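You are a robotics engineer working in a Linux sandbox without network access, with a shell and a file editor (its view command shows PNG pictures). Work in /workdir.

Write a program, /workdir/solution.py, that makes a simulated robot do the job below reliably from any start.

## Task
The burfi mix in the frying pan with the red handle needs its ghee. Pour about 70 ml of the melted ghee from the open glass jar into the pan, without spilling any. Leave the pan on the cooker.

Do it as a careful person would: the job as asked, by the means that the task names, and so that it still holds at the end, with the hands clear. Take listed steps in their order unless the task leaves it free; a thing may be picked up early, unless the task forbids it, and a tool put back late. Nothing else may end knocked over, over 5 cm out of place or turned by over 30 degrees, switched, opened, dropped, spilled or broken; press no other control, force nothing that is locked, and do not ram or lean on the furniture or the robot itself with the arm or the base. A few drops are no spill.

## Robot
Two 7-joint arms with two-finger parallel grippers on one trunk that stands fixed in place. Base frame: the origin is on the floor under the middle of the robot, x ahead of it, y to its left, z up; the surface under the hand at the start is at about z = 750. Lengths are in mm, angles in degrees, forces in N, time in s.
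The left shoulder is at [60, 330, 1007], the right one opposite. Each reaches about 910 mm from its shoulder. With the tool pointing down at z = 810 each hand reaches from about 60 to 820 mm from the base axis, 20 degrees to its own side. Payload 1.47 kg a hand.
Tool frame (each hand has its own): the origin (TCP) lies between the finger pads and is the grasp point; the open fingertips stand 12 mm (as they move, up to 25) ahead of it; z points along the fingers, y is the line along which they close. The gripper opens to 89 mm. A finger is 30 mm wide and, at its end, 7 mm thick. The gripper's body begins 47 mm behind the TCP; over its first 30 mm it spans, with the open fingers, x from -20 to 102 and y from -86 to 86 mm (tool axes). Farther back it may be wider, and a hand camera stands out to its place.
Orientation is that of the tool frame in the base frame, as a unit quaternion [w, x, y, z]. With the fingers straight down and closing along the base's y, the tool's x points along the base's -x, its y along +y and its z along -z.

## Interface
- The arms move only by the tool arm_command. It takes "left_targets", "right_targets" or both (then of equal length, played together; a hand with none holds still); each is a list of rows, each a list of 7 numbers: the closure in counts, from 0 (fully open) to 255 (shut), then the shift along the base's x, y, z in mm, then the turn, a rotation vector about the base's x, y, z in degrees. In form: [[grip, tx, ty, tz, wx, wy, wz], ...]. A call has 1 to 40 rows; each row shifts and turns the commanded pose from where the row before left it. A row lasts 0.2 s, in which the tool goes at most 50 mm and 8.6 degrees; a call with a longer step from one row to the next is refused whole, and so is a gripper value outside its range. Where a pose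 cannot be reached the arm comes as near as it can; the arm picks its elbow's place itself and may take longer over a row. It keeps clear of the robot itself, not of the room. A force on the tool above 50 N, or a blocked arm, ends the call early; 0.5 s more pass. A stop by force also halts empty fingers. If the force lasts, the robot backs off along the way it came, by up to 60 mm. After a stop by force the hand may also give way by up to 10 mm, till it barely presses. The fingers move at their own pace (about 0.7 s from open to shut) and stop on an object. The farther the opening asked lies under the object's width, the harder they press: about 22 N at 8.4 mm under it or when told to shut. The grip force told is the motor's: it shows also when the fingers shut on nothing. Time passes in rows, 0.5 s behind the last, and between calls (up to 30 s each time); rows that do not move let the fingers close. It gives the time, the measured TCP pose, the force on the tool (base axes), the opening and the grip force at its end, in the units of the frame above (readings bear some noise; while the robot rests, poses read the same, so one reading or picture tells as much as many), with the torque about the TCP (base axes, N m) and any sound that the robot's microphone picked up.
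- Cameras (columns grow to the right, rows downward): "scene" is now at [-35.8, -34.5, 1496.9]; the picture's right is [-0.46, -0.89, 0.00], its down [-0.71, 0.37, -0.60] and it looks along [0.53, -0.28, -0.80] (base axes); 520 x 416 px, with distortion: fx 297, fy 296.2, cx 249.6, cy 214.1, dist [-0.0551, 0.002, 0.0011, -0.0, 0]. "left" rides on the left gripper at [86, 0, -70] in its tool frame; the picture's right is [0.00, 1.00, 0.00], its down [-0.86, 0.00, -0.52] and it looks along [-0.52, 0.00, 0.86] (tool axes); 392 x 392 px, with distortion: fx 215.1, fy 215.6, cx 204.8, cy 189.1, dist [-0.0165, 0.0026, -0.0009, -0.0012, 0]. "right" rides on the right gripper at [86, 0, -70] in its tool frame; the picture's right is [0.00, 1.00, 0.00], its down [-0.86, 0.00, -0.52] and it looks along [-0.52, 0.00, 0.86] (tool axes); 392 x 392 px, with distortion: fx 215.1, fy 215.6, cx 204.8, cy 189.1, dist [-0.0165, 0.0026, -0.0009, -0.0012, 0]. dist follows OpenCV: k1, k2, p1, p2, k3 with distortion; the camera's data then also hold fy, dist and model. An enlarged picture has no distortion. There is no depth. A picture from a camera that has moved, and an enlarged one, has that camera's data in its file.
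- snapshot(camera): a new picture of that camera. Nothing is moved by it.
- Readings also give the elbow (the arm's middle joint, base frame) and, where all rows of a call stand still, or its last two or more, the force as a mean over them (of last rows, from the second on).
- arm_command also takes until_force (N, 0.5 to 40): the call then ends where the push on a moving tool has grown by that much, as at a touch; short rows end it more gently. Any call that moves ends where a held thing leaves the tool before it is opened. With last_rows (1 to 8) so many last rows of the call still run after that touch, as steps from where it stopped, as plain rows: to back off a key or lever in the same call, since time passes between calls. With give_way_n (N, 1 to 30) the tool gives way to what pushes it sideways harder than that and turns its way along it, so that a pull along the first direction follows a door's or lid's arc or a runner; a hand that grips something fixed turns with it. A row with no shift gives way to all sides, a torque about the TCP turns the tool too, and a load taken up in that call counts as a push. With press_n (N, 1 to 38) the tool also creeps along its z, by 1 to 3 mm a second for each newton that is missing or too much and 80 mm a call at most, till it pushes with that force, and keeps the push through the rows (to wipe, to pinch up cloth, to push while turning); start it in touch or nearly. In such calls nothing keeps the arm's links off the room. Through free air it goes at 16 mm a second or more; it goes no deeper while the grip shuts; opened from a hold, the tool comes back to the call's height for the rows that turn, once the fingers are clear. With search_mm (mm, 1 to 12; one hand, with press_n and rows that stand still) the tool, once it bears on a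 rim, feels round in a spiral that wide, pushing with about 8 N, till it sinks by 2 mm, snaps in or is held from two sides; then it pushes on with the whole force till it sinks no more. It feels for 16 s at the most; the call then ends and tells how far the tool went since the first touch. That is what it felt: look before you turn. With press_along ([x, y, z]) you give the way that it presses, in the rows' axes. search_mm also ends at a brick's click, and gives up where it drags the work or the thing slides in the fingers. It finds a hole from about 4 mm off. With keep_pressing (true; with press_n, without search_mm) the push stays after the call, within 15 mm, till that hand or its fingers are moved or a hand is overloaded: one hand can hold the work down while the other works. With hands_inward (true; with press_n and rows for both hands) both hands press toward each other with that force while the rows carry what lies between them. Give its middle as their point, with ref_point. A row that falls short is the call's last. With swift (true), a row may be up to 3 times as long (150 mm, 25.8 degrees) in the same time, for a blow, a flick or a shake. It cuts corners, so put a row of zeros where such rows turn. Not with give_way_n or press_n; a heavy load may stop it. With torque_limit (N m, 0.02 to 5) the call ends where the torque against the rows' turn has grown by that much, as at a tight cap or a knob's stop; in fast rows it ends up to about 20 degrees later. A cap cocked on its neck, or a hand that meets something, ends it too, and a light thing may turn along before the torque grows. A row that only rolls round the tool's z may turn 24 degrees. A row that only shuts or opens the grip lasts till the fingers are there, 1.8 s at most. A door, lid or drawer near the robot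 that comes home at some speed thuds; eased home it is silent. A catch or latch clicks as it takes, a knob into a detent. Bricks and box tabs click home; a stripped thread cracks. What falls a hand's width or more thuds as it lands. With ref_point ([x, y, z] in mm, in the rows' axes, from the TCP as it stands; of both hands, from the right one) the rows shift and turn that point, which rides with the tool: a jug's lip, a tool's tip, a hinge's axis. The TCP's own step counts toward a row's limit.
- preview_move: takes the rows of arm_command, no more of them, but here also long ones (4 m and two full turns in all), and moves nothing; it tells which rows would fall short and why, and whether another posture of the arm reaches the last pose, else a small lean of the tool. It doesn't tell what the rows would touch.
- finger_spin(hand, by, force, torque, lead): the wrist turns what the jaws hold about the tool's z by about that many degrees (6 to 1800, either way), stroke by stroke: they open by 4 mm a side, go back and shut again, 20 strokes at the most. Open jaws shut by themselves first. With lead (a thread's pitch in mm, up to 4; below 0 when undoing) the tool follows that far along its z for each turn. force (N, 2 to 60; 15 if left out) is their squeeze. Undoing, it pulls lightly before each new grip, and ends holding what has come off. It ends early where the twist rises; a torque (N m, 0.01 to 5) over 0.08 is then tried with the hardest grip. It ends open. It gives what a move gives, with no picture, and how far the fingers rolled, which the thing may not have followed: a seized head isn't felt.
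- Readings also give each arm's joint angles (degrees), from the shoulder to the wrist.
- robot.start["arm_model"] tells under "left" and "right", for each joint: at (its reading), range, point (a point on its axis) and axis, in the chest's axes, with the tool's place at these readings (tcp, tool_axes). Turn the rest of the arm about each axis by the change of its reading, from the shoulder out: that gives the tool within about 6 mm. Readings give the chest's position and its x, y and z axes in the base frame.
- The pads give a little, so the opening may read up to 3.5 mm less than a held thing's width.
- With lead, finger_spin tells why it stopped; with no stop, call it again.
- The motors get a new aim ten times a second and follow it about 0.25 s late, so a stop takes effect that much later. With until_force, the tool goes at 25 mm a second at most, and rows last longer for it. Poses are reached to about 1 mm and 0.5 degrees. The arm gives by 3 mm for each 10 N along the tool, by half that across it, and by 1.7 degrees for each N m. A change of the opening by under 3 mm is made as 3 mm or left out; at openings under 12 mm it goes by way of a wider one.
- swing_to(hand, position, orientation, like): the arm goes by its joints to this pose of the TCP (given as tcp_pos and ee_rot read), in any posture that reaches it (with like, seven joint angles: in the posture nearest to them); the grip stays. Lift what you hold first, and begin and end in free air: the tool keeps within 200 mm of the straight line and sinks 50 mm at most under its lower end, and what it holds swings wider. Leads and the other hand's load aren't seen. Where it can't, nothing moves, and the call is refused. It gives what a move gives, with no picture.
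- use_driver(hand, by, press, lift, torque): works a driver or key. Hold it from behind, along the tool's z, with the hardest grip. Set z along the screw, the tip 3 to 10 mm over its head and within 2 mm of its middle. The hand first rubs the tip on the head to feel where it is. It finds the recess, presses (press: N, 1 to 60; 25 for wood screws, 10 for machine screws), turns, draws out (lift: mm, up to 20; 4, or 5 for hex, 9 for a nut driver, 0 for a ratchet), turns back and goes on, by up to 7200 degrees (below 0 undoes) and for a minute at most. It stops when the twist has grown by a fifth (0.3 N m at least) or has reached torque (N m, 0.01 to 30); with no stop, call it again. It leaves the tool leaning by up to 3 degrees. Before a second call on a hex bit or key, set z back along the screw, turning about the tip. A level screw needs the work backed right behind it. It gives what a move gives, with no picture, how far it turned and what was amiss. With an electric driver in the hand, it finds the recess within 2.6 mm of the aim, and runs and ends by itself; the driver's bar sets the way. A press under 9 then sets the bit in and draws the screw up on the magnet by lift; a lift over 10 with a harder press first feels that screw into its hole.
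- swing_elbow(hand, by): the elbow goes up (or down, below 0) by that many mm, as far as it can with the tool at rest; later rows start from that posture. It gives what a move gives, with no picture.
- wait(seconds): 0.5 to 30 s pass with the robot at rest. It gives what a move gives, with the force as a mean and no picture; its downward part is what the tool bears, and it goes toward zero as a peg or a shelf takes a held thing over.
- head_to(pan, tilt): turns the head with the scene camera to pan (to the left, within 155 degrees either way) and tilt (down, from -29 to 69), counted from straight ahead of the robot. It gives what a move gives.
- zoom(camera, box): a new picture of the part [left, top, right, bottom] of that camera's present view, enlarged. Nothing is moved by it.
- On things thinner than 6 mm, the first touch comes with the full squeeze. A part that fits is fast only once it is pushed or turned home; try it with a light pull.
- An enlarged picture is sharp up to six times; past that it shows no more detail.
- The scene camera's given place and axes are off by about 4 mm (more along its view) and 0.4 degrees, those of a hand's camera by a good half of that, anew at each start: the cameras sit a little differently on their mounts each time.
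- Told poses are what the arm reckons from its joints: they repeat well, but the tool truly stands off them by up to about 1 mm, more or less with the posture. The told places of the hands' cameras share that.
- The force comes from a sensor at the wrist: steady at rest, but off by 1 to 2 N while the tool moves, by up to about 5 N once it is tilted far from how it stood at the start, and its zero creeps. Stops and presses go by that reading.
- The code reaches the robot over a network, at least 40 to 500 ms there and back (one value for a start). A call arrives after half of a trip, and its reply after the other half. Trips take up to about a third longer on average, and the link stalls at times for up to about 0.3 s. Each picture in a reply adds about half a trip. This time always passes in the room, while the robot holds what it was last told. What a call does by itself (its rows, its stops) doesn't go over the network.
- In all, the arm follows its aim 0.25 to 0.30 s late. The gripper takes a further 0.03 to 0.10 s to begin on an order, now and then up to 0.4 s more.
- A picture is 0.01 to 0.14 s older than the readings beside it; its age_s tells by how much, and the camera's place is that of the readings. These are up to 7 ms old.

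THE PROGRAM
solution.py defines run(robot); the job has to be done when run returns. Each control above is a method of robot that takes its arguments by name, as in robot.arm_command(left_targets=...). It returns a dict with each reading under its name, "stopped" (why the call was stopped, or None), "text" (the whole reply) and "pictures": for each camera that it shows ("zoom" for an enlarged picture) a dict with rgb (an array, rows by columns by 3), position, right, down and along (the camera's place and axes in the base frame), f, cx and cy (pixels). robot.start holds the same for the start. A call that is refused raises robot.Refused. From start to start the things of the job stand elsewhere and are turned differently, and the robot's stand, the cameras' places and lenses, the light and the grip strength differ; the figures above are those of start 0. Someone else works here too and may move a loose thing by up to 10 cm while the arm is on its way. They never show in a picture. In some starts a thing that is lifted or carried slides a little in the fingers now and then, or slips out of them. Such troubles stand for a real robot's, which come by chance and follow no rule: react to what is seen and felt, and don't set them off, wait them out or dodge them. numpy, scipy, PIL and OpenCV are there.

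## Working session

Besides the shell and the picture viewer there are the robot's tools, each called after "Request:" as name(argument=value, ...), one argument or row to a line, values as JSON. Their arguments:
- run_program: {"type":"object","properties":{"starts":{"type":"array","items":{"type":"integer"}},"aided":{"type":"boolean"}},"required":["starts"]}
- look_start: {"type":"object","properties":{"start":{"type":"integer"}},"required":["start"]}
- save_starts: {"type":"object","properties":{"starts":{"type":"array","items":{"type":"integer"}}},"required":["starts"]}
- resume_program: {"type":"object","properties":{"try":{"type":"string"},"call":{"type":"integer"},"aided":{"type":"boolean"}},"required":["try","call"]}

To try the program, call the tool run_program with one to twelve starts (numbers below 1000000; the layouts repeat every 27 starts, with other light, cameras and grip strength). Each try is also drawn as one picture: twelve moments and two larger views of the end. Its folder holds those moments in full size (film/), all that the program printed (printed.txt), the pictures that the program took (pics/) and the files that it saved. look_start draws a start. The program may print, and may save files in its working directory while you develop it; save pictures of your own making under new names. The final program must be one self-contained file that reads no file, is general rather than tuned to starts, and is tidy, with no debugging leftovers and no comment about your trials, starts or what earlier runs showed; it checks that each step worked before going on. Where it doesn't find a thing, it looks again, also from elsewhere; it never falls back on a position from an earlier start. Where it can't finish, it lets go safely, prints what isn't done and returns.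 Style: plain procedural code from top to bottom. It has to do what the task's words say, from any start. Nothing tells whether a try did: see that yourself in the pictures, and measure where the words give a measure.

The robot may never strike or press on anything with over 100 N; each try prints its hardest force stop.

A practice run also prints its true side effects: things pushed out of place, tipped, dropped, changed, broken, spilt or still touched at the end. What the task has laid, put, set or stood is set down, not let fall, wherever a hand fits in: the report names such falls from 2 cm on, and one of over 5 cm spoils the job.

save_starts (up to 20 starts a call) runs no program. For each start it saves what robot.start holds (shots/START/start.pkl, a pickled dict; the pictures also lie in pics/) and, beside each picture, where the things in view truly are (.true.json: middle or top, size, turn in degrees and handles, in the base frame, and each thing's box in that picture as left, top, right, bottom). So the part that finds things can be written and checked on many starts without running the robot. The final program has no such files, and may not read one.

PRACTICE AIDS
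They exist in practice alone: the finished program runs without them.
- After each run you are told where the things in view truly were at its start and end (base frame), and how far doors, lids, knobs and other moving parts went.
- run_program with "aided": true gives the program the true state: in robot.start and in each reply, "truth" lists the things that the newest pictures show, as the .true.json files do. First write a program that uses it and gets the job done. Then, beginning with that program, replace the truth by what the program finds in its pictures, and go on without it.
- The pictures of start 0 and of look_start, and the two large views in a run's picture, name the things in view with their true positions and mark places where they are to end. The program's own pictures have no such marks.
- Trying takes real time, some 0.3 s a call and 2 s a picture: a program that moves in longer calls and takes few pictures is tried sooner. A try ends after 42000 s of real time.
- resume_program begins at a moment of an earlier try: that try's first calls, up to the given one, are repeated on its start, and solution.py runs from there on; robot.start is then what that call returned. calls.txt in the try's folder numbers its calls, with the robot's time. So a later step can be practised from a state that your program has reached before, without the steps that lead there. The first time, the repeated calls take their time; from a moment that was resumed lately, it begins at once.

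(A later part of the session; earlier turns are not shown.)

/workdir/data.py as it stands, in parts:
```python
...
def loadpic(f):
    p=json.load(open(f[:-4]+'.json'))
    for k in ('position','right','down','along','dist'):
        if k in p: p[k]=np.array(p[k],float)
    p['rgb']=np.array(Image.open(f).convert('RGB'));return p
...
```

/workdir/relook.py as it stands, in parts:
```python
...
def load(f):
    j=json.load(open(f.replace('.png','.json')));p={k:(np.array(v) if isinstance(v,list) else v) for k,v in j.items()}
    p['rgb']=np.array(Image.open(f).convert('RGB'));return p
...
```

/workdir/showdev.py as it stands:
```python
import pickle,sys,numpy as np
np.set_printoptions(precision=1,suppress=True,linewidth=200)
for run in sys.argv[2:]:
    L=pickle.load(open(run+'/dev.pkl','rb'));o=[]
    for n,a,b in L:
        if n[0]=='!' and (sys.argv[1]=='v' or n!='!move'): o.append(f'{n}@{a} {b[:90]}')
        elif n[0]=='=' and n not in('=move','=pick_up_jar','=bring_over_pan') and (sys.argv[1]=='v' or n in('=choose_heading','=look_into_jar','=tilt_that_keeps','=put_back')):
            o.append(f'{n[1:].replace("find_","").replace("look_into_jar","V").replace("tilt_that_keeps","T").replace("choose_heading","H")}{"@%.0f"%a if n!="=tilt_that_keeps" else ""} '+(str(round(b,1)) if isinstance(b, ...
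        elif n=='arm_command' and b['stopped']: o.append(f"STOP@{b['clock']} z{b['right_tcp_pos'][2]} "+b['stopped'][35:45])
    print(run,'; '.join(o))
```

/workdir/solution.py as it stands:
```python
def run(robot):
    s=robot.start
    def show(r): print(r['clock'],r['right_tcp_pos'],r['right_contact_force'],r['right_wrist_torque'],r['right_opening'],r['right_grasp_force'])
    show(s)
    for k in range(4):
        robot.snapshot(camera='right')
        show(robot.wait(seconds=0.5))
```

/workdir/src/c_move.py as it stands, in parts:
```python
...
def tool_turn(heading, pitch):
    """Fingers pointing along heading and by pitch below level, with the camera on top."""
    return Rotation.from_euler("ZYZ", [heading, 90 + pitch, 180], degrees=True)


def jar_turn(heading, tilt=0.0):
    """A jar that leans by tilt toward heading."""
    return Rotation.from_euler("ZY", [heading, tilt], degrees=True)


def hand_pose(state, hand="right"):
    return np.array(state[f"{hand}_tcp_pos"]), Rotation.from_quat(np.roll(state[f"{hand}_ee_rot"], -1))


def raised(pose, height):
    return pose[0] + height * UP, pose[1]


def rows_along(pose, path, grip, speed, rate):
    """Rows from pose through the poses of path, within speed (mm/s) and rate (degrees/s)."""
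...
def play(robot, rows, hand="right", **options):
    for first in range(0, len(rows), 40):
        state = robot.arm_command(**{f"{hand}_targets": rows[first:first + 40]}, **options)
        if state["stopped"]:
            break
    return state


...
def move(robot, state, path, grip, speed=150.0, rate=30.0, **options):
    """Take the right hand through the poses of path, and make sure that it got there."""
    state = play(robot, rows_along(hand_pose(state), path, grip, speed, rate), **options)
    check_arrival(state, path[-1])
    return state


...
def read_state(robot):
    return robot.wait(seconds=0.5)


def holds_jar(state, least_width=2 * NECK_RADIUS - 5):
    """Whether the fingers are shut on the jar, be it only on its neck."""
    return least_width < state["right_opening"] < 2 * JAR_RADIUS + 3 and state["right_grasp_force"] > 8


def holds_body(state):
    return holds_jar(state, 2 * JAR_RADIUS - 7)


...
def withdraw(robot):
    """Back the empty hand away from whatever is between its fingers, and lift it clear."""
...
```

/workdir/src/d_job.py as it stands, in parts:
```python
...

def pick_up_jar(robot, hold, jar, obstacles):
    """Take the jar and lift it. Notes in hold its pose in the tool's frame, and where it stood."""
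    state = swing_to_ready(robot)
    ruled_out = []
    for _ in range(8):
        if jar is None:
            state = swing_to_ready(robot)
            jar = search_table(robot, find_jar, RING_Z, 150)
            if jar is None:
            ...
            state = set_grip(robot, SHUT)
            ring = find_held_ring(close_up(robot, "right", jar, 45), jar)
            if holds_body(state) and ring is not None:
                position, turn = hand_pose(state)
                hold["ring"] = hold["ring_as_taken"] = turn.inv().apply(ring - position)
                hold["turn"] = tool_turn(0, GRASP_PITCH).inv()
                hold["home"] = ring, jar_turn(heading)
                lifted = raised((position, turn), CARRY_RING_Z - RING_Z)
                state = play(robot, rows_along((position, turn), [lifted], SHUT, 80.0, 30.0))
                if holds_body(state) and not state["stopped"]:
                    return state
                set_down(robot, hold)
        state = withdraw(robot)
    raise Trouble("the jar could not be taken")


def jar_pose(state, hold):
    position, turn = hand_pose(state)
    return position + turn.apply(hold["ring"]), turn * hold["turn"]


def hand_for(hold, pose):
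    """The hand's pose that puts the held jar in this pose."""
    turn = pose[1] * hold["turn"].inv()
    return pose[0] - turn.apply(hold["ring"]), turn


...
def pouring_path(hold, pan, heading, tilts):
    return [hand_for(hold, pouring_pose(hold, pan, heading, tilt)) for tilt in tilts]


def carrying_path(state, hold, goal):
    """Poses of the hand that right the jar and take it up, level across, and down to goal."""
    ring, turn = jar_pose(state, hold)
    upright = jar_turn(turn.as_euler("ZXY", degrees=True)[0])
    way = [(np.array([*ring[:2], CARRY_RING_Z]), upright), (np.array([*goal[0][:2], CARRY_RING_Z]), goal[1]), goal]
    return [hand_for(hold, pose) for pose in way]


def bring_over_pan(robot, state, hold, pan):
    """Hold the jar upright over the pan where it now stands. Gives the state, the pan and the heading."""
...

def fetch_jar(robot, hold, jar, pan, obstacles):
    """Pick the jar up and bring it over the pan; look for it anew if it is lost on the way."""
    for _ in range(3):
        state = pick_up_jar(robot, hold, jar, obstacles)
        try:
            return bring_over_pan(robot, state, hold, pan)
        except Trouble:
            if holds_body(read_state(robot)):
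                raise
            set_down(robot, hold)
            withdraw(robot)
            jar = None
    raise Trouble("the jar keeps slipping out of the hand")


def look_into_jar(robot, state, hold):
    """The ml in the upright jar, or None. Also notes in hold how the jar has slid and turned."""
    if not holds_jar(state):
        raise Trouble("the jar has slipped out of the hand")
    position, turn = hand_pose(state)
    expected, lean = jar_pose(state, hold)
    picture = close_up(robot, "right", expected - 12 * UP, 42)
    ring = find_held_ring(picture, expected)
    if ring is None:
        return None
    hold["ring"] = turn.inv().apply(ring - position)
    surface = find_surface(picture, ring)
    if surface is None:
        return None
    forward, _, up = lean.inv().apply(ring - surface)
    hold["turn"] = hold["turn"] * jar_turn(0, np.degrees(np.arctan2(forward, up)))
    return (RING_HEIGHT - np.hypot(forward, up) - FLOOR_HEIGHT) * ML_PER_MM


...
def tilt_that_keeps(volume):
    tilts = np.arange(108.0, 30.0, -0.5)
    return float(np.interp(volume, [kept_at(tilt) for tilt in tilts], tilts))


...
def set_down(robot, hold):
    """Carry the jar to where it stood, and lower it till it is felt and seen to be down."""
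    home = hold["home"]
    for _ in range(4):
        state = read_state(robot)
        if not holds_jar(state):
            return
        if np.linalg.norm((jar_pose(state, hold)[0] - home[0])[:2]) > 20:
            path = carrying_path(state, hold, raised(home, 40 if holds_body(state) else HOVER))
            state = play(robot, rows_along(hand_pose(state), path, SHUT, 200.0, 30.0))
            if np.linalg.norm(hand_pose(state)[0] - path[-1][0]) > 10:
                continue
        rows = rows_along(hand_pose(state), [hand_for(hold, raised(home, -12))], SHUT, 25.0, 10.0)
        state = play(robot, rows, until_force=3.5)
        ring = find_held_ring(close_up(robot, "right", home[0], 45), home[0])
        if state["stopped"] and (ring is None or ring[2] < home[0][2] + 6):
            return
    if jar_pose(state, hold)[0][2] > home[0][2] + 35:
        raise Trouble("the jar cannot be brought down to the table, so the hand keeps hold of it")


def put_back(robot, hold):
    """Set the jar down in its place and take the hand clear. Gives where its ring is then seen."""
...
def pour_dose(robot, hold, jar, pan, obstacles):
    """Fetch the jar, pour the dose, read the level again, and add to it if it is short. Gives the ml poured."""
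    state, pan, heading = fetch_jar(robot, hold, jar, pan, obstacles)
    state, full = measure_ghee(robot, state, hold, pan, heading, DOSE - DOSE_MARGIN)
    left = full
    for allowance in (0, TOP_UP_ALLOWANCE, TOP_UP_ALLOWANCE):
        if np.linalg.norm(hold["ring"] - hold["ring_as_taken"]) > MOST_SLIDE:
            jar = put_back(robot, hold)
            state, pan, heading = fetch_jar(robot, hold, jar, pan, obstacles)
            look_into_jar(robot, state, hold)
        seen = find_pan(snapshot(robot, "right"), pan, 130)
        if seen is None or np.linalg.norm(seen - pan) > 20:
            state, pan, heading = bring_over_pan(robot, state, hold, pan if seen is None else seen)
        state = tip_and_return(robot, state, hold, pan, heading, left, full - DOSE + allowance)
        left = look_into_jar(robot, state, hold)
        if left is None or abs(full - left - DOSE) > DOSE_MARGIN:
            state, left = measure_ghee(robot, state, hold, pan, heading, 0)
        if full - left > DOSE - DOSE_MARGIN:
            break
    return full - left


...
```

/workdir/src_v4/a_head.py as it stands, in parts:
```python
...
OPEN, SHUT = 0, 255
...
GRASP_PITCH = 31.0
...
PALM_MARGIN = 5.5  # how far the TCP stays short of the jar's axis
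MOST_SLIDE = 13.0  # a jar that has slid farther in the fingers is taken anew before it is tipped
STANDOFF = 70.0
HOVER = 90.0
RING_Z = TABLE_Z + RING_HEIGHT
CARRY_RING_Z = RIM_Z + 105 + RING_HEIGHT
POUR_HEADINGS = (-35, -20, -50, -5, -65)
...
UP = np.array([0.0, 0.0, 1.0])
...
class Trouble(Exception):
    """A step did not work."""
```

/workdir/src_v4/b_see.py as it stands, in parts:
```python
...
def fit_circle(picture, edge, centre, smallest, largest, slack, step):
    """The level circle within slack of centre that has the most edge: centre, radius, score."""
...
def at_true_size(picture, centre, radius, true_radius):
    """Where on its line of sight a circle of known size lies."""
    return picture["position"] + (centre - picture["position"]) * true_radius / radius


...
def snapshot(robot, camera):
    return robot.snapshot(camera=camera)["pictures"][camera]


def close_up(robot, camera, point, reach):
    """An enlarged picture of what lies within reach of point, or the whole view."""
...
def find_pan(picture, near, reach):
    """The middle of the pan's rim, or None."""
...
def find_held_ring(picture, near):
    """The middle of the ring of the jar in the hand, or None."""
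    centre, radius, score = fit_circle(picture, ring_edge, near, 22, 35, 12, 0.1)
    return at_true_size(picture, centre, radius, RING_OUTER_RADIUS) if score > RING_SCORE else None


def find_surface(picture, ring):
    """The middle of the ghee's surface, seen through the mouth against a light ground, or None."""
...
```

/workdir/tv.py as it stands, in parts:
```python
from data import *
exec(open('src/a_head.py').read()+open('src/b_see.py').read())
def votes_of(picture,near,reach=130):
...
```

```bash
cd /workdir && cat > slides2.py <<'E'
import pickle,glob,sys,numpy as np
from scipy.spatial.transform import Rotation as Ro
for f in sorted(glob.glob('runs/*/dev.pkl')):
    r=f.split('/')[1]
    if int(r[:3])<int(sys.argv[1]): continue
    try: L=pickle.load(open(f,'rb'))
    except Exception: continue
    if not isinstance(L,list): continue
    o=[];base=None;big=False;ops=[]
    for e in L:
        if len(e)!=3: continue
        n,a,b=e
        if isinstance(b,dict) and 'right_tcp_pos' in b:
            p=np.array(b['right_tcp_pos']);R=Ro.from_quat(np.roll(b['right_ee_rot'],-1))
            if b['right_opening']>85: base=None
            elif n=='arm_command' and b['right_opening']<66.7: o.append(f"[{b['clock']:.0f}s o{b['right_opening']}]");big=True
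        if n=='=find_held_ring' and b is not None:
            q=R.inv().apply(b-p);c,s=np.cos(np.radians(31)),np.sin(np.radians(31));v=np.array([q[2]*c+q[0]*s,q[0]*c-q[2]*s])
            if base is None: base=v;o.append('|')
            else:
                d=v-base;o.append('%.0fs:%.0f/%.0f'%(a,*d));big|=np.linalg.norm(d)>4
    if big: print(r,' '.join(o))
E
python3 slides2.py 16 | cut -c1-170
```

```text
016_start29 [23s o65.5] | [25s o4.3] [39s o65.2] | [41s o0.0] [55s o66.0] | [58s o66.0] [61s o66.0] [63s o65.2] [64s o65.2] 64s:-0/-2 [65s o65.2] 65s:0/-2 [66s o65.2] 66s
016_start34 [30s o66.1] | [33s o0.0] [50s o66.1] | [53s o65.2] [58s o65.2] [60s o65.2] [61s o65.2] 61s:-4/-6 [63s o65.2] 63s:-5/-6 [65s o65.2] 65s:-4/-6 [70s o65.2] [78s 
016_start7 [30s o66.0] | [33s o66.0] [38s o66.0] [40s o66.0] [41s o66.0] 41s:-1/-0 [44s o66.0] 44s:-1/-1 [46s o66.0] 46s:-2/-0 [52s o66.0] [60s o66.0] [69s o66.0] [73s o6
017_start29 [21s o65.5] | [24s o65.5] [28s o65.5] [29s o65.5] [30s o65.5] 30s:1/-0 [31s o65.5] 31s:1/0 [32s o65.5] 32s:1/-1 [37s o65.5] [44s o65.5] [47s o65.2] [49s o65.2
017_start7 [25s o66.0] | [29s o66.0] [34s o66.0] [36s o66.0] [37s o66.0] 37s:-1/-1 [39s o66.0] 39s:-1/-1 [41s o66.0] 41s:-1/-0 [46s o66.0] [54s o66.0] [58s o66.0] [60s o6
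019_start22 [25s o65.7] | [29s o65.7] [32s o65.7] [34s o65.7] [35s o65.7] 35s:1/-0 [37s o65.7] 37s:1/-0 [40s o65.7] 40s:1/-0 [45s o65.7] [53s o65.7] [56s o65.7] 56s:1/-0 
019_start3 [22s o65.6] | [26s o65.6] [28s o65.6] [30s o65.6] [30s o65.6] 30s:0/-1 [32s o65.6] 32s:0/-0 [33s o65.6] 33s:1/-0 [38s o65.6] [45s o65.6] [48s o65.6] 48s:0/-1 [
020_start1003 [21s o65.7] | [24s o65.7] [27s o65.7] [28s o65.7] [28s o65.7] 28s:-1/-0 [30s o65.7] 30s:-1/-0 [31s o65.7] 31s:-1/0 [36s o65.7] [43s o65.7] [46s o65.7] 46s:-
020_start1004 [22s o66.0] | [26s o66.0] [29s o66.0] [30s o66.0] [31s o66.0] 31s:1/-0 [33s o66.0] 33s:1/-0 [34s o66.0] 34s:1/-0 [40s o65.3] [47s o65.3] [50s o65.3] 50s:1/-
020_start1005 | [34s o65.3] [36s o65.3] [38s o65.3] 38s:-4/-5 [40s o65.3] 40s:-4/-6 [43s o65.3] 43s:-4/-6 [49s o65.3] [57s o65.3] [61s o65.3] 61s:-4/-7 [67s o65.5] [70s o
020_start1009 [35s o65.3] | [39s o65.3] [43s o65.3] [45s o65.3] [46s o65.3] 46s:-1/-0 [48s o65.3] 48s:-0/-0 [51s o65.3] 51s:-1/-0 [57s o65.3] [64s o65.3] [67s o65.3] 67s:
020_start1012 [20s o65.1] | [23s o65.1] [26s o65.1] [27s o65.1] [28s o65.1] 28s:1/-0 [29s o65.1] 29s:1/-0 [30s o65.1] 30s:1/-0 [35s o65.1] [42s o65.1] [45s o65.1] 45s:1/-
031_start1005 | [29s o0.0] | 57s:-2/-1 60s:-2/-1 62s:-2/-1 62s:-2/-1 [71s o66.0] [74s o65.5] 74s:-1/-2
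032_start1005 | 36s:-1/-1 39s:-1/-1 42s:-2/-1 [58s o65.5] 58s:1/-2 [64s o65.5] [67s o65.5] 67s:3/-2
032_start1011 | 33s:-2/-2 35s:-1/-1 38s:-1/-1 [46s o65.2] [52s o65.2] 52s:1/-2 [57s o65.2] [60s o65.5] 60s:4/0
032_start1016 [22s o66.1] | [26s o65.2] [30s o65.2] [31s o65.2] 31s:1/-0 [32s o65.2] 32s:1/-0 [34s o65.2] 34s:1/-1 [41s o65.2] [47s o65.2] 47s:2/-2 [54s o65.2] [60s o65.2
032_start1019 | 35s:0/-0 37s:1/0 40s:1/-0 [54s o66.5] 54s:3/-1 [60s o65.5] [63s o65.5] 63s:-0/-5
032_start1020 [23s o65.7] | [27s o65.7] [30s o65.7] [32s o65.7] 32s:3/-3 [33s o65.7] 33s:7/-5 [35s o65.7] 35s:7/-6 [43s o65.7] [49s o65.7] 49s:6/-6 [55s o65.7] [58s o65.7
035_start1016 [22s o66.1] | [26s o66.1] [30s o65.2] [31s o65.2] 31s:2/-1 [32s o65.2] 32s:1/-2 [34s o65.2] 34s:1/-2 [41s o65.2] [47s o65.2] 47s:1/-2 [53s o65.2] [56s o65.2
035_start1024 | [29s o66.0] [30s o66.0] 30s:1/-1 [32s o66.0] 32s:1/-1 [34s o66.0] 34s:2/-1 [41s o66.0] [47s o66.0] 47s:1/-2 [52s o65.5] [55s o65.5] 55s:2/-3
035_start1025 [31s o66.3] | [35s o66.0] [38s o65.3] [40s o65.3] 40s:-0/-2 [41s o65.3] 41s:-0/-2 [43s o65.5] 43s:1/-4 [52s o65.5] [58s o65.5] 58s:0/-4 [63s o65.5] [66s o65
035_start1029 | 29s:-5/-3 31s:-5/-3 32s:-5/-3 [40s o65.7] [46s o65.3] 46s:-5/-5 [50s o65.3] [53s o65.3] 53s:-5/-7
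035_start1030 [23s o65.7] | [27s o65.7] [31s o65.7] [32s o65.7] 32s:1/-0 [34s o65.7] 34s:1/1 [36s o65.7] 36s:0/0 [44s o65.1] [50s o65.1] 50s:-1/-4 [56s o65.7] [58s o65.7]
036_start1005 | [34s o66.0] [36s o66.0] 36s:-1/-2 [38s o66.0] 38s:-1/-2 [41s o65.5] 41s:-1/-2 [52s o65.5] [54s o65.5] 54s:-0/-3 [60s o65.5] [63s o65.5] 63s:4/-5
036_start1011 | 33s:-0/-0 35s:0/0 38s:-0/-0 [48s o65.9] [49s o65.9] 49s:1/-1 [54s o65.9] [57s o65.2] 57s:2/-1
036_start1016 [22s o66.1] | [26s o66.1] [30s o65.2] [31s o65.2] 31s:1/-2 [33s o65.2] 33s:1/-3 [34s o65.2] 34s:1/-3 [44s o65.2] [45s o65.2] 45s:0/-3 [51s o65.2] [54s o65.2
036_start1018 | 35s:-2/-1 37s:-2/-1 40s:-3/-0 [51s o65.2] [53s o65.2] 53s:1/-1 [60s o65.6] [63s o65.6] 63s:6/-6
036_start1033 [28s o66.5] | [33s o66.5] [37s o65.7] [38s o65.7] 38s:-2/-1 [41s o65.7] 41s:-2/-1 [43s o65.7] 43s:-1/-0 [54s o65.4] [55s o65.4] 55s:-2/-1 [62s o65.4] [65s o
036_start17 [23s o65.6] | [27s o65.6] [31s o65.2] [32s o65.2] 32s:-2/-4 [34s o65.2] 34s:-1/-5 [35s o65.2] 35s:-2/-4 [45s o65.2] [46s o65.2] 46s:-2/-5 [52s o65.2] [55s o65
038_start22 [25s o65.7] | [27s o13.3] [44s o65.7] | [49s o65.7] [52s o65.1] [53s o65.1] 53s:0/-2 [56s o65.1] 56s:0/-2 [58s o65.1] 58s:0/-2 [68s o65.1] [70s o65.1] 70s:-0/
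038_start23 | [32s o66.4] [33s o66.4] 33s:-2/-1 [35s o66.4] 35s:-2/-2 [38s o66.4] 38s:-2/-1 [41s o66.4] [46s o66.4] [49s o66.4] 49s:-1/-2
038_start3 [22s o65.6] | [26s o65.6] [29s o65.6] [30s o65.6] 30s:-0/-0 [31s o65.6] 31s:0/-0 [33s o65.6] 33s:0/-0 [43s o65.6] [44s o65.6] 44s:-0/-0 [53s o65.6] [54s o65.6]
039_start3 [22s o65.2] | [26s o65.2] [29s o65.2] [30s o65.2] 30s:0/-0 [31s o65.2] 31s:-1/-0 [33s o65.2] 33s:-1/-1 [35s o65.2] [44s o65.2] [45s o65.2] [47s o65.2] 47s:1/-0
041_start2000 [21s o66.0] | [25s o66.0] [28s o66.0] [29s o66.0] 29s:-0/0 [31s o66.0] 31s:-0/-0 [32s o66.0] 32s:-1/-0 [42s o66.0] [43s o66.0] [44s o66.0] 44s:-0/-0 [45s o6
041_start2002 [23s o65.5] | [27s o65.2] [30s o65.2] [32s o65.2] 32s:-2/-3 [34s o65.2] 34s:-3/-3 [36s o65.2] 36s:-2/-4 [46s o65.2] [47s o65.5] [48s o65.5] 48s:-4/-11 [50s 
041_start2008 [22s o66.0] | [26s o65.3] [28s o65.3] [30s o65.3] 30s:-0/-0 [31s o65.3] 31s:-0/-1 [33s o65.3] 33s:-0/-0 [42s o65.7] [43s o65.7] [44s o65.7] 44s:3/-5 [46s o6
041_start2010 | 31s:0/-1 33s:0/-1 35s:-0/-2 [45s o65.9] [46s o65.9] [47s o65.9] 47s:0/-2 [49s o65.9] 49s:-0/-2 [51s o65.9] 51s:0/-2 [53s o65.9] 53s:0/-2 [55s o65.9] 55s:-
042_start1016 [22s o66.1] | [26s o66.1] [29s o66.1] [30s o66.1] 30s:1/-0 [32s o66.1] 32s:1/-1 [34s o66.1] 34s:1/-0 [43s o66.1] [44s o66.1] 44s:1/-1 [45s o66.1] 45s:1/-0 [
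042_start12 | 28s:-0/0 30s:-1/-0 31s:-1/-1 [40s o65.1] [41s o65.1] 41s:-1/-2 [42s o65.1] 42s:-1/-2 [44s o65.1] 44s:-1/-2 [45s o65.1] 45s:-2/-2 [54s o65.5] [55s o65.5] 55s
042_start17 [23s o65.6] | [27s o65.6] [30s o65.6] [32s o65.6] 32s:0/0 [33s o65.6] 33s:1/-0 [35s o65.6] 35s:0/-0 [45s o65.6] [46s o65.6] 46s:1/1 [51s o65.2] [54s o65.2] 54
042_start3 [22s o65.6] | [26s o65.6] [29s o65.6] [30s o65.6] 30s:0/-0 [31s o65.6] 31s:-0/-0 [33s o65.6] 33s:-0/-0 [35s o65.6] [44s o65.6] [45s o65.6] [47s o65.6] 47s:-0/-
042_start5 [21s o66.0] | [25s o66.0] [27s o66.0] [28s o66.0] 28s:0/-0 [30s o66.0] 30s:-0/-0 [31s o66.0] 31s:-0/-0 [36s o66.0] [38s o65.6] 38s:-1/0 | [61s o66.4] [64s o66.
045_start2020 | [24s o0.0] | [41s o6.5] | [61s o66.1] [63s o0.0]
045_start2022 | 31s:0/0 32s:0/-0 34s:-0/-0 45s:0/0 [50s o65.5] [52s o65.5] 52s:0/-1
```

```bash
cd /workdir && ls runs/046_start2020/pics runs/045_start2020/pics | head -50 | tr '\n' ' '; python3 - <<'E'
import pickle,glob,numpy as np
from PIL import Image
a=sorted(glob.glob('runs/046_start2020/pics/*right.png'))[0]
b=sorted(glob.glob('runs/044_start2022/pics/*right.png'))[0]
c=[f for f in sorted(glob.glob('runs/045_start2020/pics/*right.png'))]
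ims=[Image.open(f).convert('RGB') for f in (a,b)]
W=Image.new('RGB',(784,392));[W.paste(im,(392*i,0)) for i,im in enumerate(ims)];W.save('tmp_view.png')
n=k=0
for f in sorted(glob.glob('runs/0[34]*/dev.pkl')):
    L=pickle.load(open(f,'rb'))
    for e in L:
        if e[0]=='=find_held_ring':
            n+=1
            if e[2] is None:k+=1;print(f,e[1])
print(n,k)
E
cat data.py | head -40
```

```text
runs/045_start2020/pics: 000_left.json 000_left.png 000_right.json 000_right.png 000_scene.json 000_scene.png 002_scene.json 002_scene.png 003_scene.json 003_scene.png 004_zoom.json 004_zoom.png 009_right.json 009_right.png 012_right.json 012_right.png 014_right.json 014_right.png 017_right.json 017_right.png 018_zoom.json 018_zoom.png 026_right.json 026_right.png 029_right.json 029_right.png 031_right.json 031_right.png 034_right.json 034_right.png 035_zoom.json 035_zoom.png 043_right.json 043_right.png 046_right.json 046_right.png 048_right.json 048_right.png 051_right.json 051_right.png 052_zoom.json 052_zoom.png 064_scene.json 064_scene.png 065_zoom.json 065_zoom.png 066_scene.json 066_scene.png 067_zoom.json 355 0
from lib import *
import pickle, glob
from PIL import Image
from scipy.ndimage import map_coordinates, gaussian_filter
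def loadpic(f):
    p=json.load(open(f[:-4]+'.json'))
    for k in ('position','right','down','along','dist'):
        if k in p: p[k]=np.array(p[k],float)
    p['rgb']=np.array(Image.open(f).convert('RGB'));return p
def shot(i):
    s=pickle.load(open(f'shots/{i}/start.pkl','rb'));T={}
    for c in ['scene','left','right']:
        for t in json.load(open(f'shots/{i}/pics/000_{c}.true.json'))['things']: T.setdefault(t['name'],t)
    return s,T
def circ(c,r,n=72):
    a=np.linspace(0,2*np.pi,n,endpoint=False)
    return np.asarray(c,float)+r*np.stack([np.cos(a),np.sin(a),0*a],1)
def log(run):
    L=pickle.load(open(f'runs/{run}/log.pkl','rb'));return {t:(s,p) for t,s,p in L}
def sheet(ims,cols,size,out='pics/m1.png'):
    rows=(len(ims)+cols-1)//cols;S=np.zeros((rows*size,cols*size,3),np.uint8)
    for i,a in enumerate(ims):
        if a.ndim==2: a=np.repeat(a[...,None],3,2)
        a=np.clip(a,0,255).astype(np.uint8);k=size/max(a.shape[:2]);a=cv2.resize(a,None,fx=k,fy=k,interpolation=cv2.INTER_AREA if k<1 else cv2.INTER_CUBIC)[:size,:size]
        S[size*(i//cols):size*(i//cols)+a.shape[0],size*(i%cols):size*(i%cols)+a.shape[1]]=a
    Image.fromarray(S).save(out)
```

View /workdir/tmp_view.png

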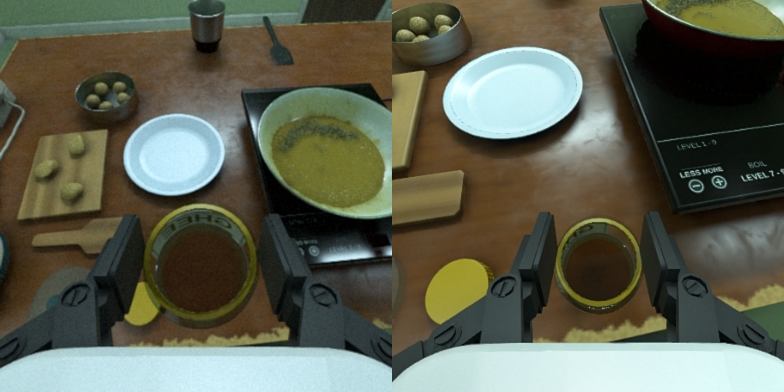

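```bash
cd /workdir && cat src/[a-d]_*.py > sol_lib.py && python3 - <<'E'
import time,glob,pickle
from data import loadpic
import sol_lib as S, numpy as np
np.set_printoptions(precision=1,suppress=True)
cases=[(sorted(glob.glob('runs/046_start2020/pics/*right.png'))[0],np.array([337.5,114,831.6+211.5])),
       (sorted(glob.glob('runs/044_start2022/pics/*right.png'))[0],np.array([311.4,27.1,828.5+68.5])),
       ('runs/045_start2020/pics/051_right.png',np.array([337.5,114,831.6])),
       ('runs/045_start2020/pics/052_zoom.png',np.array([337.5,114,831.6]))]
for f,near in cases:
    p=loadpic(f);print(f)
    for drop in (0,25,50):
        t=time.process_time()
        c,r,s=S.fit_circle(p,S.ring_edge,near-drop*S.UP,22,35,12,0.1)
        print('  ',drop,round(r,1),round(s,2),S.at_true_size(p,c,r,S.RING_OUTER_RADIUS)-near,round(time.process_time()-t,2))
E
```

```text
runs/046_start2020/pics/055_right.png
   0 21.2 0.49 [  0.2   1.  -30.1] 0.11
   25 27.5 0.45 [  0.3   1.1 -30.3] 0.08
   50 33.8 0.37 [  0.4   1.1 -30.7] 0.07
runs/044_start2022/pics/021_right.png
   0 21.6 0.12 [ -4.5   7.5 -28.5] 0.06
   25 21.2 0.62 [  1.2  -1.4 -64.5] 0.06
   50 26.0 0.58 [  1.2  -1.5 -64.7] 0.06
runs/045_start2020/pics/051_right.png
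   0 28.9 0.63 [-0.1  0.1  0.1] 0.07
   25 36.1 0.34 [-0.4  0.9 -3.5] 0.07
   50 35.6 0.14 [ -2.   -2.6 -24.7] 0.07
runs/045_start2020/pics/052_zoom.png
   0 28.8 0.72 [-0.1  0.  -0. ] 0.07
   25 36.0 0.4 [-0.4  0.9 -3.6] 0.06
   50 36.0 0.16 [ -2.1  -1.8 -23.6] 0.07
```

```bash
cd /workdir && python3 - <<'E'
p='src/d_job.py';s=open(p).read()
old=s[s.index('def jar_pose(state, hold):'):s.index('def hand_for(')]
s=s.replace(old,'')
s=s.replace('''def pick_up_jar(''',old+'''def look_at_ring(robot, state, hold):
    """A close picture of the upright jar in the hand, and its ring or None. Notes in hold how it has slid."""
    position, turn = hand_pose(state)
    expected = jar_pose(state, hold)[0]
    picture = close_up(robot, "right", expected - 12 * UP, 42)
    ring = find_held_ring(picture, expected)
    if ring is not None:
        hold["ring"] = turn.inv().apply(ring - position)
    return picture, ring


def has_slid(hold):
    return np.linalg.norm(hold["ring"] - hold["ring_as_taken"]) > MOST_SLIDE


def sits_well(robot, state, hold):
    """Whether the jar is felt and seen to sit in the fingers about as it was taken."""
    if state["stopped"] or not holds_body(state):
        return False
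    return look_at_ring(robot, state, hold)[1] is not None and not has_slid(hold)


def pick_up_jar(''')
s=s.replace('''if holds_body(state) and not state["stopped"]:''','''if sits_well(robot, state, hold):''')
a=s.index('def fetch_jar(');b=s.index('    surface = find_surface(picture, ring)')
s=s[:a]+'''def fetch_jar(robot, hold, jar, pan, obstacles):
    """Pick the jar up and bring it over the pan; take it anew if it slides or is lost on the way."""
    for _ in range(3):
        state = pick_up_jar(robot, hold, jar, obstacles)
        try:
            state, pan, heading = bring_over_pan(robot, state, hold, pan)
            if sits_well(robot, state, hold):
                return state, pan, heading
        except Trouble:
            if sits_well(robot, read_state(robot), hold):
                raise
        set_down(robot, hold)
        withdraw(robot)
        jar = None
    raise Trouble("the jar keeps slipping in the hand")


def look_into_jar(robot, state, hold):
    """The ml in the upright jar, or None. Also notes in hold how the jar has slid and turned."""
    if not holds_jar(state):
        raise Trouble("the jar has slipped out of the hand")
    picture, ring = look_at_ring(robot, state, hold)
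    if ring is None:
        return None
'''+s[b:]
s=s.replace('forward, _, up = lean.inv().apply(ring - surface)','forward, _, up = jar_pose(state, hold)[1].inv().apply(ring - surface)')
s=s.replace('''        if np.linalg.norm(hold["ring"] - hold["ring_as_taken"]) > MOST_SLIDE:
''','''        if has_slid(hold):
''')
s=s.replace('''        if np.linalg.norm((jar_pose(state, hold)[0] - home[0])[:2]) > 20:
            path = carrying_path(state, hold, raised(home, 40 if holds_body(state) else HOVER))
            state = play(robot, rows_along(hand_pose(state), path, SHUT, 200.0, 30.0))
''','''        offset = jar_pose(state, hold)[0] - home[0]
        landing = 40 if holds_body(state) else HOVER
        if np.linalg.norm(offset) > landing + 10:
            path = carrying_path(state, hold, raised(home, landing))
            path, speed = (path, 200.0) if np.linalg.norm(offset[:2]) > 20 else (path[-1:], LIFT_SPEED)
            state = play(robot, rows_along(hand_pose(state), path, SHUT, speed, 30.0))
''')
s=s.replace("[lifted], SHUT, 80.0, 30.0)","[lifted], SHUT, LIFT_SPEED, 30.0)")
open(p,'w').write(s)
p='src/a_head.py';s=open(p).read()
s=s.replace("MOST_SLIDE = 13.0  # a jar that has slid farther in the fingers is taken anew before it is tipped","MOST_SLIDE = 13.0  # a jar that has slid farther in the fingers is set down and taken anew")
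s=s.replace("HOVER = 90.0\n","HOVER = 90.0\nLIFT_SPEED = 80.0\n")
open(p,'w').write(s)
E
cat src/[a-d]_*.py > solution.py; cat >> solution.py <<'E'

def run(robot):
    state=robot.start
    g=np.array([330.7,113.1,805.8]);turn=hand_pose(state)[1];ring=np.array([337.5,114,831.6])
    hold={"ring":turn.inv().apply(ring-g),"turn":tool_turn(0,GRASP_PITCH).inv(),"home":(ring,jar_turn(-5))}
    hold["ring_as_taken"]=hold["ring"]
    print(sits_well(robot,state,hold),hold["ring"]-hold["ring_as_taken"])
    plain=robot.arm_command
    class R:
        def __getattr__(s,n):
            def f(**k):
                r=getattr(robot,n)(**k)
                if n=='arm_command': print(r['clock'],r['right_tcp_pos'],r['right_contact_force'],r['right_opening'],r['stopped'])
                return r
            return f
    print(put_back(R(),hold))
E
```

```text
(no output)
```

Request:
resume_program(
  try="045_start2020",
  call=44,
)

```text
start 2020: the program ran to its end; ended at 72 s after 11 calls; force stops 0; side effects: none; picture: runs/047_start2020/film.png
truly, at the start (base frame, mm): ghee jar middle [326.0, 105.0, 799.0], turned 81.0 degrees; frying pan middle [471.0, -117.0, 854.0], turned 173.0 degrees; plus key middle [364.0, -48.0, 811.0], slid to -0.0 (shut 0.0, open 0.0); minus key middle [364.0, -25.0, 811.0], slid to -0.0 (shut 0.0, open 0.0); heat key middle [364.0, -252.0, 811.0], slid to -0.0 (shut 0.0, open 0.0); ghee jar lid middle [320.0, 210.0, 757.0], turned 90.0 degrees; power key middle [364.0, -275.0, 811.0], slid to -0.0 (shut 0.0, open 0.0); mixer jar lid middle [328.0, 325.0, 769.0], turned 90.0 degrees; wooden paddle middle [432.0, 312.0, 755.0], turned 90.0 degrees; induction cooker middle [532.0, -150.0, 781.0], turned 90.0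 degrees; speed knob middle [334.0, 427.0, 800.0], turned to 0.0 degrees (shut 0.0, open 120.0); burfi portion middle [518.0, 349.0, 771.0]; white plate middle [599.0, 155.0, 760.0], turned 90.0 degrees; mixer grinder middle [384.0, 513.0, 816.0], turned -30.0 degrees
truly, at the end (base frame, mm): ghee jar middle [334.0, 112.0, 799.0], turned 93.0 degrees; frying pan middle [471.0, -117.0, 854.0], turned 173.0 degrees; minus key middle [364.0, -25.0, 811.0], slid to -0.0 (shut 0.0, open 0.0); ghee jar lid middle [320.0, 210.0, 757.0], turned 90.0 degrees; plus key middle [364.0, -48.0, 811.0], slid to -0.0 (shut 0.0, open 0.0); mixer jar lid middle [328.0, 325.0, 769.0], turned 90.0 degrees; wooden paddle middle [432.0, 312.0, 755.0], turned 90.0 degrees; white plate middle [599.0, 155.0, 760.0], turned 90.0 degrees; speed knob middle [334.0, 427.0, 800.0], turned to 0.0 degrees (shut 0.0, open 120.0); burfi portion middle [518.0, 349.0, 771.0]; mixer grinder middle [384.0, 513.0, 816.0], turned -30.0 degrees; induction cooker middle [532.0, -150.0, 781.0], turned 90.0 degrees; wooden board middle [575.0, 375.0, 756.0], turned 93.0 degrees; burfi portion middle [573.0, 407.0, 772.0]; burfi portion middle [628.0, 358.0, 771.0]
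truly, parts that move: plus key slides from 0 (shut) to 0 (open) mm: -0 at the start, -0 to -0 on the way, -0 at the end; minus key slides from 0 (shut) to 0 (open) mm: -0 at the start, -0 to -0 on the way, -0 at the end; heat key slides from 0 (shut) to 0 (open) mm: -0 at the start, -0 to -0 on the way, -0 at the end; power key slides from 0 (shut) to 0 (open) mm: -0 at the start, -0 to -0 on the way, -0 at the end; speed knob turns from 0 (shut) to 120 (open) degrees: 0 at the start, 0 to 0 on the way, 0 at the end
False [-26.65168107  -0.12362855  15.63435361]
64.8 [330.7, 113.2, 876.3] [0.5, -0.2, -3.2] 66.1 None
67.5 [331.4, 112.6, 837.0] [0.6, -0.6, -2.4] 66.1 stopped in row 11 (right hand): the force on the tool changed by as much as was asked; the commanded pose now lies on the row's line, as far along as the tool got
70.2 [330.3, 113.1, 836.9] [0.6, -0.4, -0.7] 88.9 None
72.1 [320.9, 113.1, 928.8] [0.2, 0.1, -0.8] 88.9 None
[337.7  113.05 833.  ]
```

```bash
cd /workdir && sed -i 's/g=np.array(\[330.7,113.1,805.8\])/g=np.array([304.4,28.8,805.6])/; s/ring=np.array(\[337.5,114,831.6\])/ring=np.array([311.4,27.1,828.5])/; s/jar_turn(-5))}/jar_turn(-10))}/' solution.py && tail -18 solution.py | head -6
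```

```text
    except (Trouble, robot.Refused) as trouble:
        print(f"Not done: putting the jar back; {trouble}.")

def run(robot):
    state=robot.start
    g=np.array([304.4,28.8,805.6]);turn=hand_pose(state)[1];ring=np.array([311.4,27.1,828.5])
```

Request:
resume_program(
  try="043_start2022",
  call=16,
)

```text
start 2022: the program ran to its end; ended at 30 s after 7 calls; force stops 0; side effects: none; picture: runs/048_start2022/film.png
truly, at the start (base frame, mm): ghee jar middle [312.0, 28.0, 799.0], turned 136.0 degrees; frying pan middle [581.0, -236.0, 854.0], turned -163.0 degrees; heat key middle [365.0, -302.0, 811.0], slid to -0.0 (shut 0.0, open 0.0); power key middle [365.0, -325.0, 811.0], slid to -0.0 (shut 0.0, open 0.0); minus key middle [365.0, -75.0, 811.0], slid to -0.0 (shut 0.0, open 0.0); plus key middle [365.0, -98.0, 811.0], slid to -0.0 (shut 0.0, open 0.0); ghee jar lid middle [320.0, 160.0, 757.0], turned 90.0 degrees; wooden paddle middle [432.0, 262.0, 755.0], turned 90.0 degrees
truly, at the end (base frame, mm): ghee jar middle [313.0, 27.0, 799.0], turned 134.0 degrees; frying pan middle [581.0, -236.0, 854.0], turned -163.0 degrees; minus key middle [365.0, -75.0, 811.0], slid to -0.0 (shut 0.0, open 0.0); plus key middle [365.0, -98.0, 811.0], slid to -0.0 (shut 0.0, open 0.0); ghee jar lid middle [320.0, 160.0, 757.0], turned 90.0 degrees; mixer jar lid middle [328.0, 275.0, 769.0], turned 90.0 degrees; wooden paddle middle [432.0, 262.0, 755.0], turned 90.0 degrees; white plate middle [599.0, 105.0, 760.0], turned 90.0 degrees; induction cooker middle [532.0, -200.0, 781.0], turned 90.0 degrees; mixer grinder middle [384.0, 463.0, 816.0], turned -30.0 degrees; heat key middle [365.0, -302.0, 811.0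], slid to -0.0 (shut 0.0, open 0.0); speed knob middle [334.0, 377.0, 800.0], turned to 0.0 degrees (shut 0.0, open 120.0); burfi portion middle [518.0, 299.0, 771.0]; wooden board middle [575.0, 325.0, 756.0], turned 93.0 degrees
truly, parts that move: heat key slides from 0 (shut) to 0 (open) mm: -0 at the start, -0 to -0 on the way, -0 at the end; power key slides from 0 (shut) to 0 (open) mm: -0 at the start, -0 to -0 on the way, -0 at the end; minus key slides from 0 (shut) to 0 (open) mm: -0 at the start, -0 to -0 on the way, -0 at the end; plus key slides from 0 (shut) to 0 (open) mm: -0 at the start, -0 to -0 on the way, -0 at the end; speed knob turns from 0 (shut) to 120 (open) degrees: 0 at the start, 0 to 0 on the way, 0 at the end
False [0. 0. 0.]
26.2 [304.9, 28.9, 871.3] [-0.7, -0.3, -0.7] 50.9 stopped in row 3 (right hand): the force on the tool changed by as much as was asked; the commanded pose now lies on the row's line, as far along as the tool got
29.5 [304.3, 28.6, 928.0] [-0.4, -0.2, -0.4] 88.8 None
[312.5   25.85 833.  ]
```

```bash
cd /workdir && rm -rf src_v5 && cp -r src src_v5 && sed -n 26,33p runs/042_start1016/calls.txt && python3 showdev.py v runs/042_start1016 | cut -c1-1200 && python3 - <<'E'
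import pickle
L=pickle.load(open('runs/042_start1016/dev.pkl','rb'))
for n,a,b in L:
    if n=='=bring_over_pan': print(b)
E
cat > e17.py <<'E'

def run(robot):
    state=robot.start
    def pan_now(tag,st):
        r=robot.snapshot(camera="scene")
        t=[t for t in r["truth"] if t["name"]=="frying pan"]
        print(tag,r["clock"],st["right_contact_force"],[{k:v for k,v in x.items() if k in("middle","turn","turned","tilt")} for x in t] or r["truth"][:1])
    hold={"ring":tool_turn(0,GRASP_PITCH).inv().apply([5.5,0,26]),"turn":tool_turn(0,GRASP_PITCH).inv()}
    full=look_into_jar(robot,state,hold)
    pan=find_pan(snapshot(robot,"right"),np.array([*jar_pose(state,hold)[0][:2],RIM_Z]),200)
    heading=-35
    print(full,pan,[t for t in robot.snapshot(camera="scene")["truth"] if t["name"]=="frying pan"])
    brink,last=tilt_that_keeps(full)-6,tilt_that_keeps(full-70)
    state=move(robot,state,pouring_path(hold,pan,heading,np.linspace(0,brink,13)[1:]),SHUT,speed=200.,rate=40.)
    pan_now("brink",state)
    state=robot.wait(seconds=4);pan_now("held",state)
    for t in np.linspace(brink,last,10)[1:]:
        state=move(robot,state,pouring_path(hold,pan,heading,[t]),SHUT,speed=200.,rate=40.)
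        pan_now(round(t),state)
    for k in range(4):
        state=robot.wait(seconds=.5);pan_now("end",state)
    state=move(robot,state,pouring_path(hold,pan,heading,np.linspace(last,0,13)[1:]),SHUT,speed=200.,rate=40.)
    pan_now("up",state)
    state=robot.wait(seconds=3);pan_now("up",state)
E
cat src/[a-d]_*.py e17.py > solution.py
```

```text
26 33.5 s arm_command
27 33.6 s snapshot
28 33.8 s zoom
29 34.0 s snapshot
30 42.8 s arm_command
31 44.1 s arm_command
32 44.2 s snapshot
33 44.4 s zoom
runs/042_start1016 pan@3 [ 461.5 -165.   857. ]; jar@3 [247.7 124.5 833. ]; H@9 5; jar@12 [244.4 120.8 833. ]; jar@17 [244.8 121.2 833. ]; jar@20 [243.7 120.6 833. ]; held_ring@22 [243.2 119.8 835.4]; pan@29 [ 456.5 -169.5  857. ]; held_ring@30 [ 392.1 -123.9 1044.7]; surface@30 [ 392.4 -124.5 1001.7]; V@30 113.1; held_ring@32 [ 384.1 -133.9 1044.5]; surface@32 [ 384.1 -134.4 1001.6]; V@32 113.3; held_ring@34 [ 397.8 -113.4 1045.5]; surface@34 [ 398.  -113.6 1002.4]; V@34 112.6; measure_ghee@34 (np.float64(113.00905238476423),); pan@34 [ 458.  -170.5  857. ]; T 71.9; T 86.8; tip_and_return@44 None; held_ring@44 [ 390.5 -123.6 1044.4]; surface@44 [ 388.5 -122.7  975.1]; V@44 31.1; held_ring@45 [ 392.3 -123.7 1045.9]; surface@45 [ 393.  -124.6  979.5]; V@45 40.0; held_ring@47 [ 383.7 -132.5 1044.9]; surface@47 [ 382.8 -132.4  975.4]; V@47 30.6; held_ring@49 [ 397.6 -114.3 1044.1]; surface@49 [ 397.9 -114.5  978.3]; V@49 42.0; held_ring@51 [ 387.2 -128.5 1046. ]; surface@51 [ 387.6 -128.7  980.2]; V@51 42.1; measure_ghee@51 (np.float64(41.38574320708114),); STOP@58.4 z807.4  force on ; held_ring@58 [241.4 120.  835.4]; jar@64 [243.6 120.1 833. ]; put_back@64 [243.6 120.1 833. ]
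(array([ 456.5, -169.5,  857. ]), -35)
```

Request:
resume_program(
  try="042_start1016",
  call=29,
  aided=true,
)

```text
start 1016: the program crashed; ended at 38 s after 6 calls; force stops 0; side effects: ghee jar tipped; picture: runs/049_start1016/film.png
truly, at the start (base frame, mm): ghee jar middle [243.0, 121.0, 799.0], turned -127.0 degrees; frying pan middle [457.0, -119.0, 854.0], turned 82.0 degrees; minus key middle [314.0, 25.0, 811.0], slid to -0.0 (shut 0.0, open 0.0); plus key middle [314.0, 2.0, 811.0], slid to -0.0 (shut 0.0, open 0.0); heat key middle [315.0, -202.0, 811.0], slid to -0.0 (shut 0.0, open 0.0); power key middle [315.0, -225.0, 811.0], slid to -0.0 (shut 0.0, open 0.0); induction cooker middle [482.0, -100.0, 781.0], turned 90.0 degrees; ghee jar lid middle [270.0, 260.0, 757.0], turned 90.0 degrees; white plate middle [549.0, 205.0, 760.0], turned 90.0 degrees; ghee lump middle [462.0, -322.0, 763.0]; wooden paddle middle [382.0, 363.0, 755.0], turned 90.0 degrees
truly, at the end (base frame, mm): ghee jar middle [418.0, -209.0, 923.0], turned 167.0 degrees; frying pan middle [457.0, -119.0, 854.0], turned 82.0 degrees; heat key middle [315.0, -202.0, 811.0], slid to -0.0 (shut 0.0, open 0.0); power key middle [315.0, -225.0, 811.0], slid to -0.0 (shut 0.0, open 0.0); induction cooker middle [482.0, -100.0, 781.0], turned 90.0 degrees; flowered plate middle [487.0, -341.0, 760.0], turned 90.0 degrees; plus key middle [314.0, 2.0, 811.0], slid to -0.0 (shut 0.0, open 0.0); minus key middle [314.0, 25.0, 811.0], slid to -0.0 (shut 0.0, open 0.0); checked towel middle [305.0, -392.0, 754.0], its own corners [[362.0, -498.0, 751.0], [360.0, -274.0, 751.0], [241.0, -290.0, 763.0], [244.0, -509.0, 757.0]], 34% lying open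; mixer grinder middle [333.0, 563.0, 816.0], turned -30.0 degrees; speed knob middle [284.0, 477.0, 800.0], turned to 0.0 degrees (shut 0.0, open 120.0); peanut bowl middle [490.0, -555.0, 771.0], turned 90.0 degrees; mixer jar lid middle [278.0, 375.0, 769.0], turned 90.0 degrees; burfi portion middle [467.0, 399.0, 771.0]; burfi portion middle [523.0, 458.0, 772.0]; wooden paddle middle [382.0, 363.0, 755.0], turned 90.0 degrees
truly, parts that move: minus key slides from 0 (shut) to 0 (open) mm: -0 at the start, -0 to -0 on the way, -0 at the end; plus key slides from 0 (shut) to 0 (open) mm: -0 at the start, -0 to -0 on the way, -0 at the end; heat key slides from 0 (shut) to 0 (open) mm: -0 at the start, -0 to -0 on the way, -0 at the end; power key slides from 0 (shut) to 0 (open) mm: -0 at the start, -0 to -0 on the way, -0 at the end; speed knob turns from 0 (shut) to 120 (open) degrees: 0 at the start, 0 to 0 on the way, 0 at the end
113.10164397588952 [ 456.21998362 -168.53358226  857.        ] [{'name': 'frying pan', 'centre': [457.0, -119.0, 854.0], 'size': [361.0, 267.0, 83.0], 'yaw': 82.0, 'tilt': 0, 'foot_top_z': [812.0, 895.0], 'handles': [[375.0, 20.0, 882.0]]}]
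Traceback (most recent call last):
  File "solution.py", line 728, in run
    pan_now("brink",state)
    ~~~~~~~^^^^^^^^^^^^^^^
  File "solution.py", line 720, in pan_now
    print(tag,r["clock"],st["right_contact_force"],[{k:v for k,v in x.items() if k in("middle","turn","turned","tilt")} for x in t] or r["truth"][:1])
              ~^^^^^^^^^
KeyError: 'clock'
```

```bash
cd /workdir && sed -i 's/print(tag,r\["clock"\],st\["right_contact_force"\].*/print(tag,st["clock"],st["right_contact_force"],[(x["centre"],x["yaw"],x["tilt"],x["foot_top_z"],x["handles"]) for x in t])/' e17.py && cat src/[a-d]_*.py e17.py > solution.py
```

```text
(no output)
```

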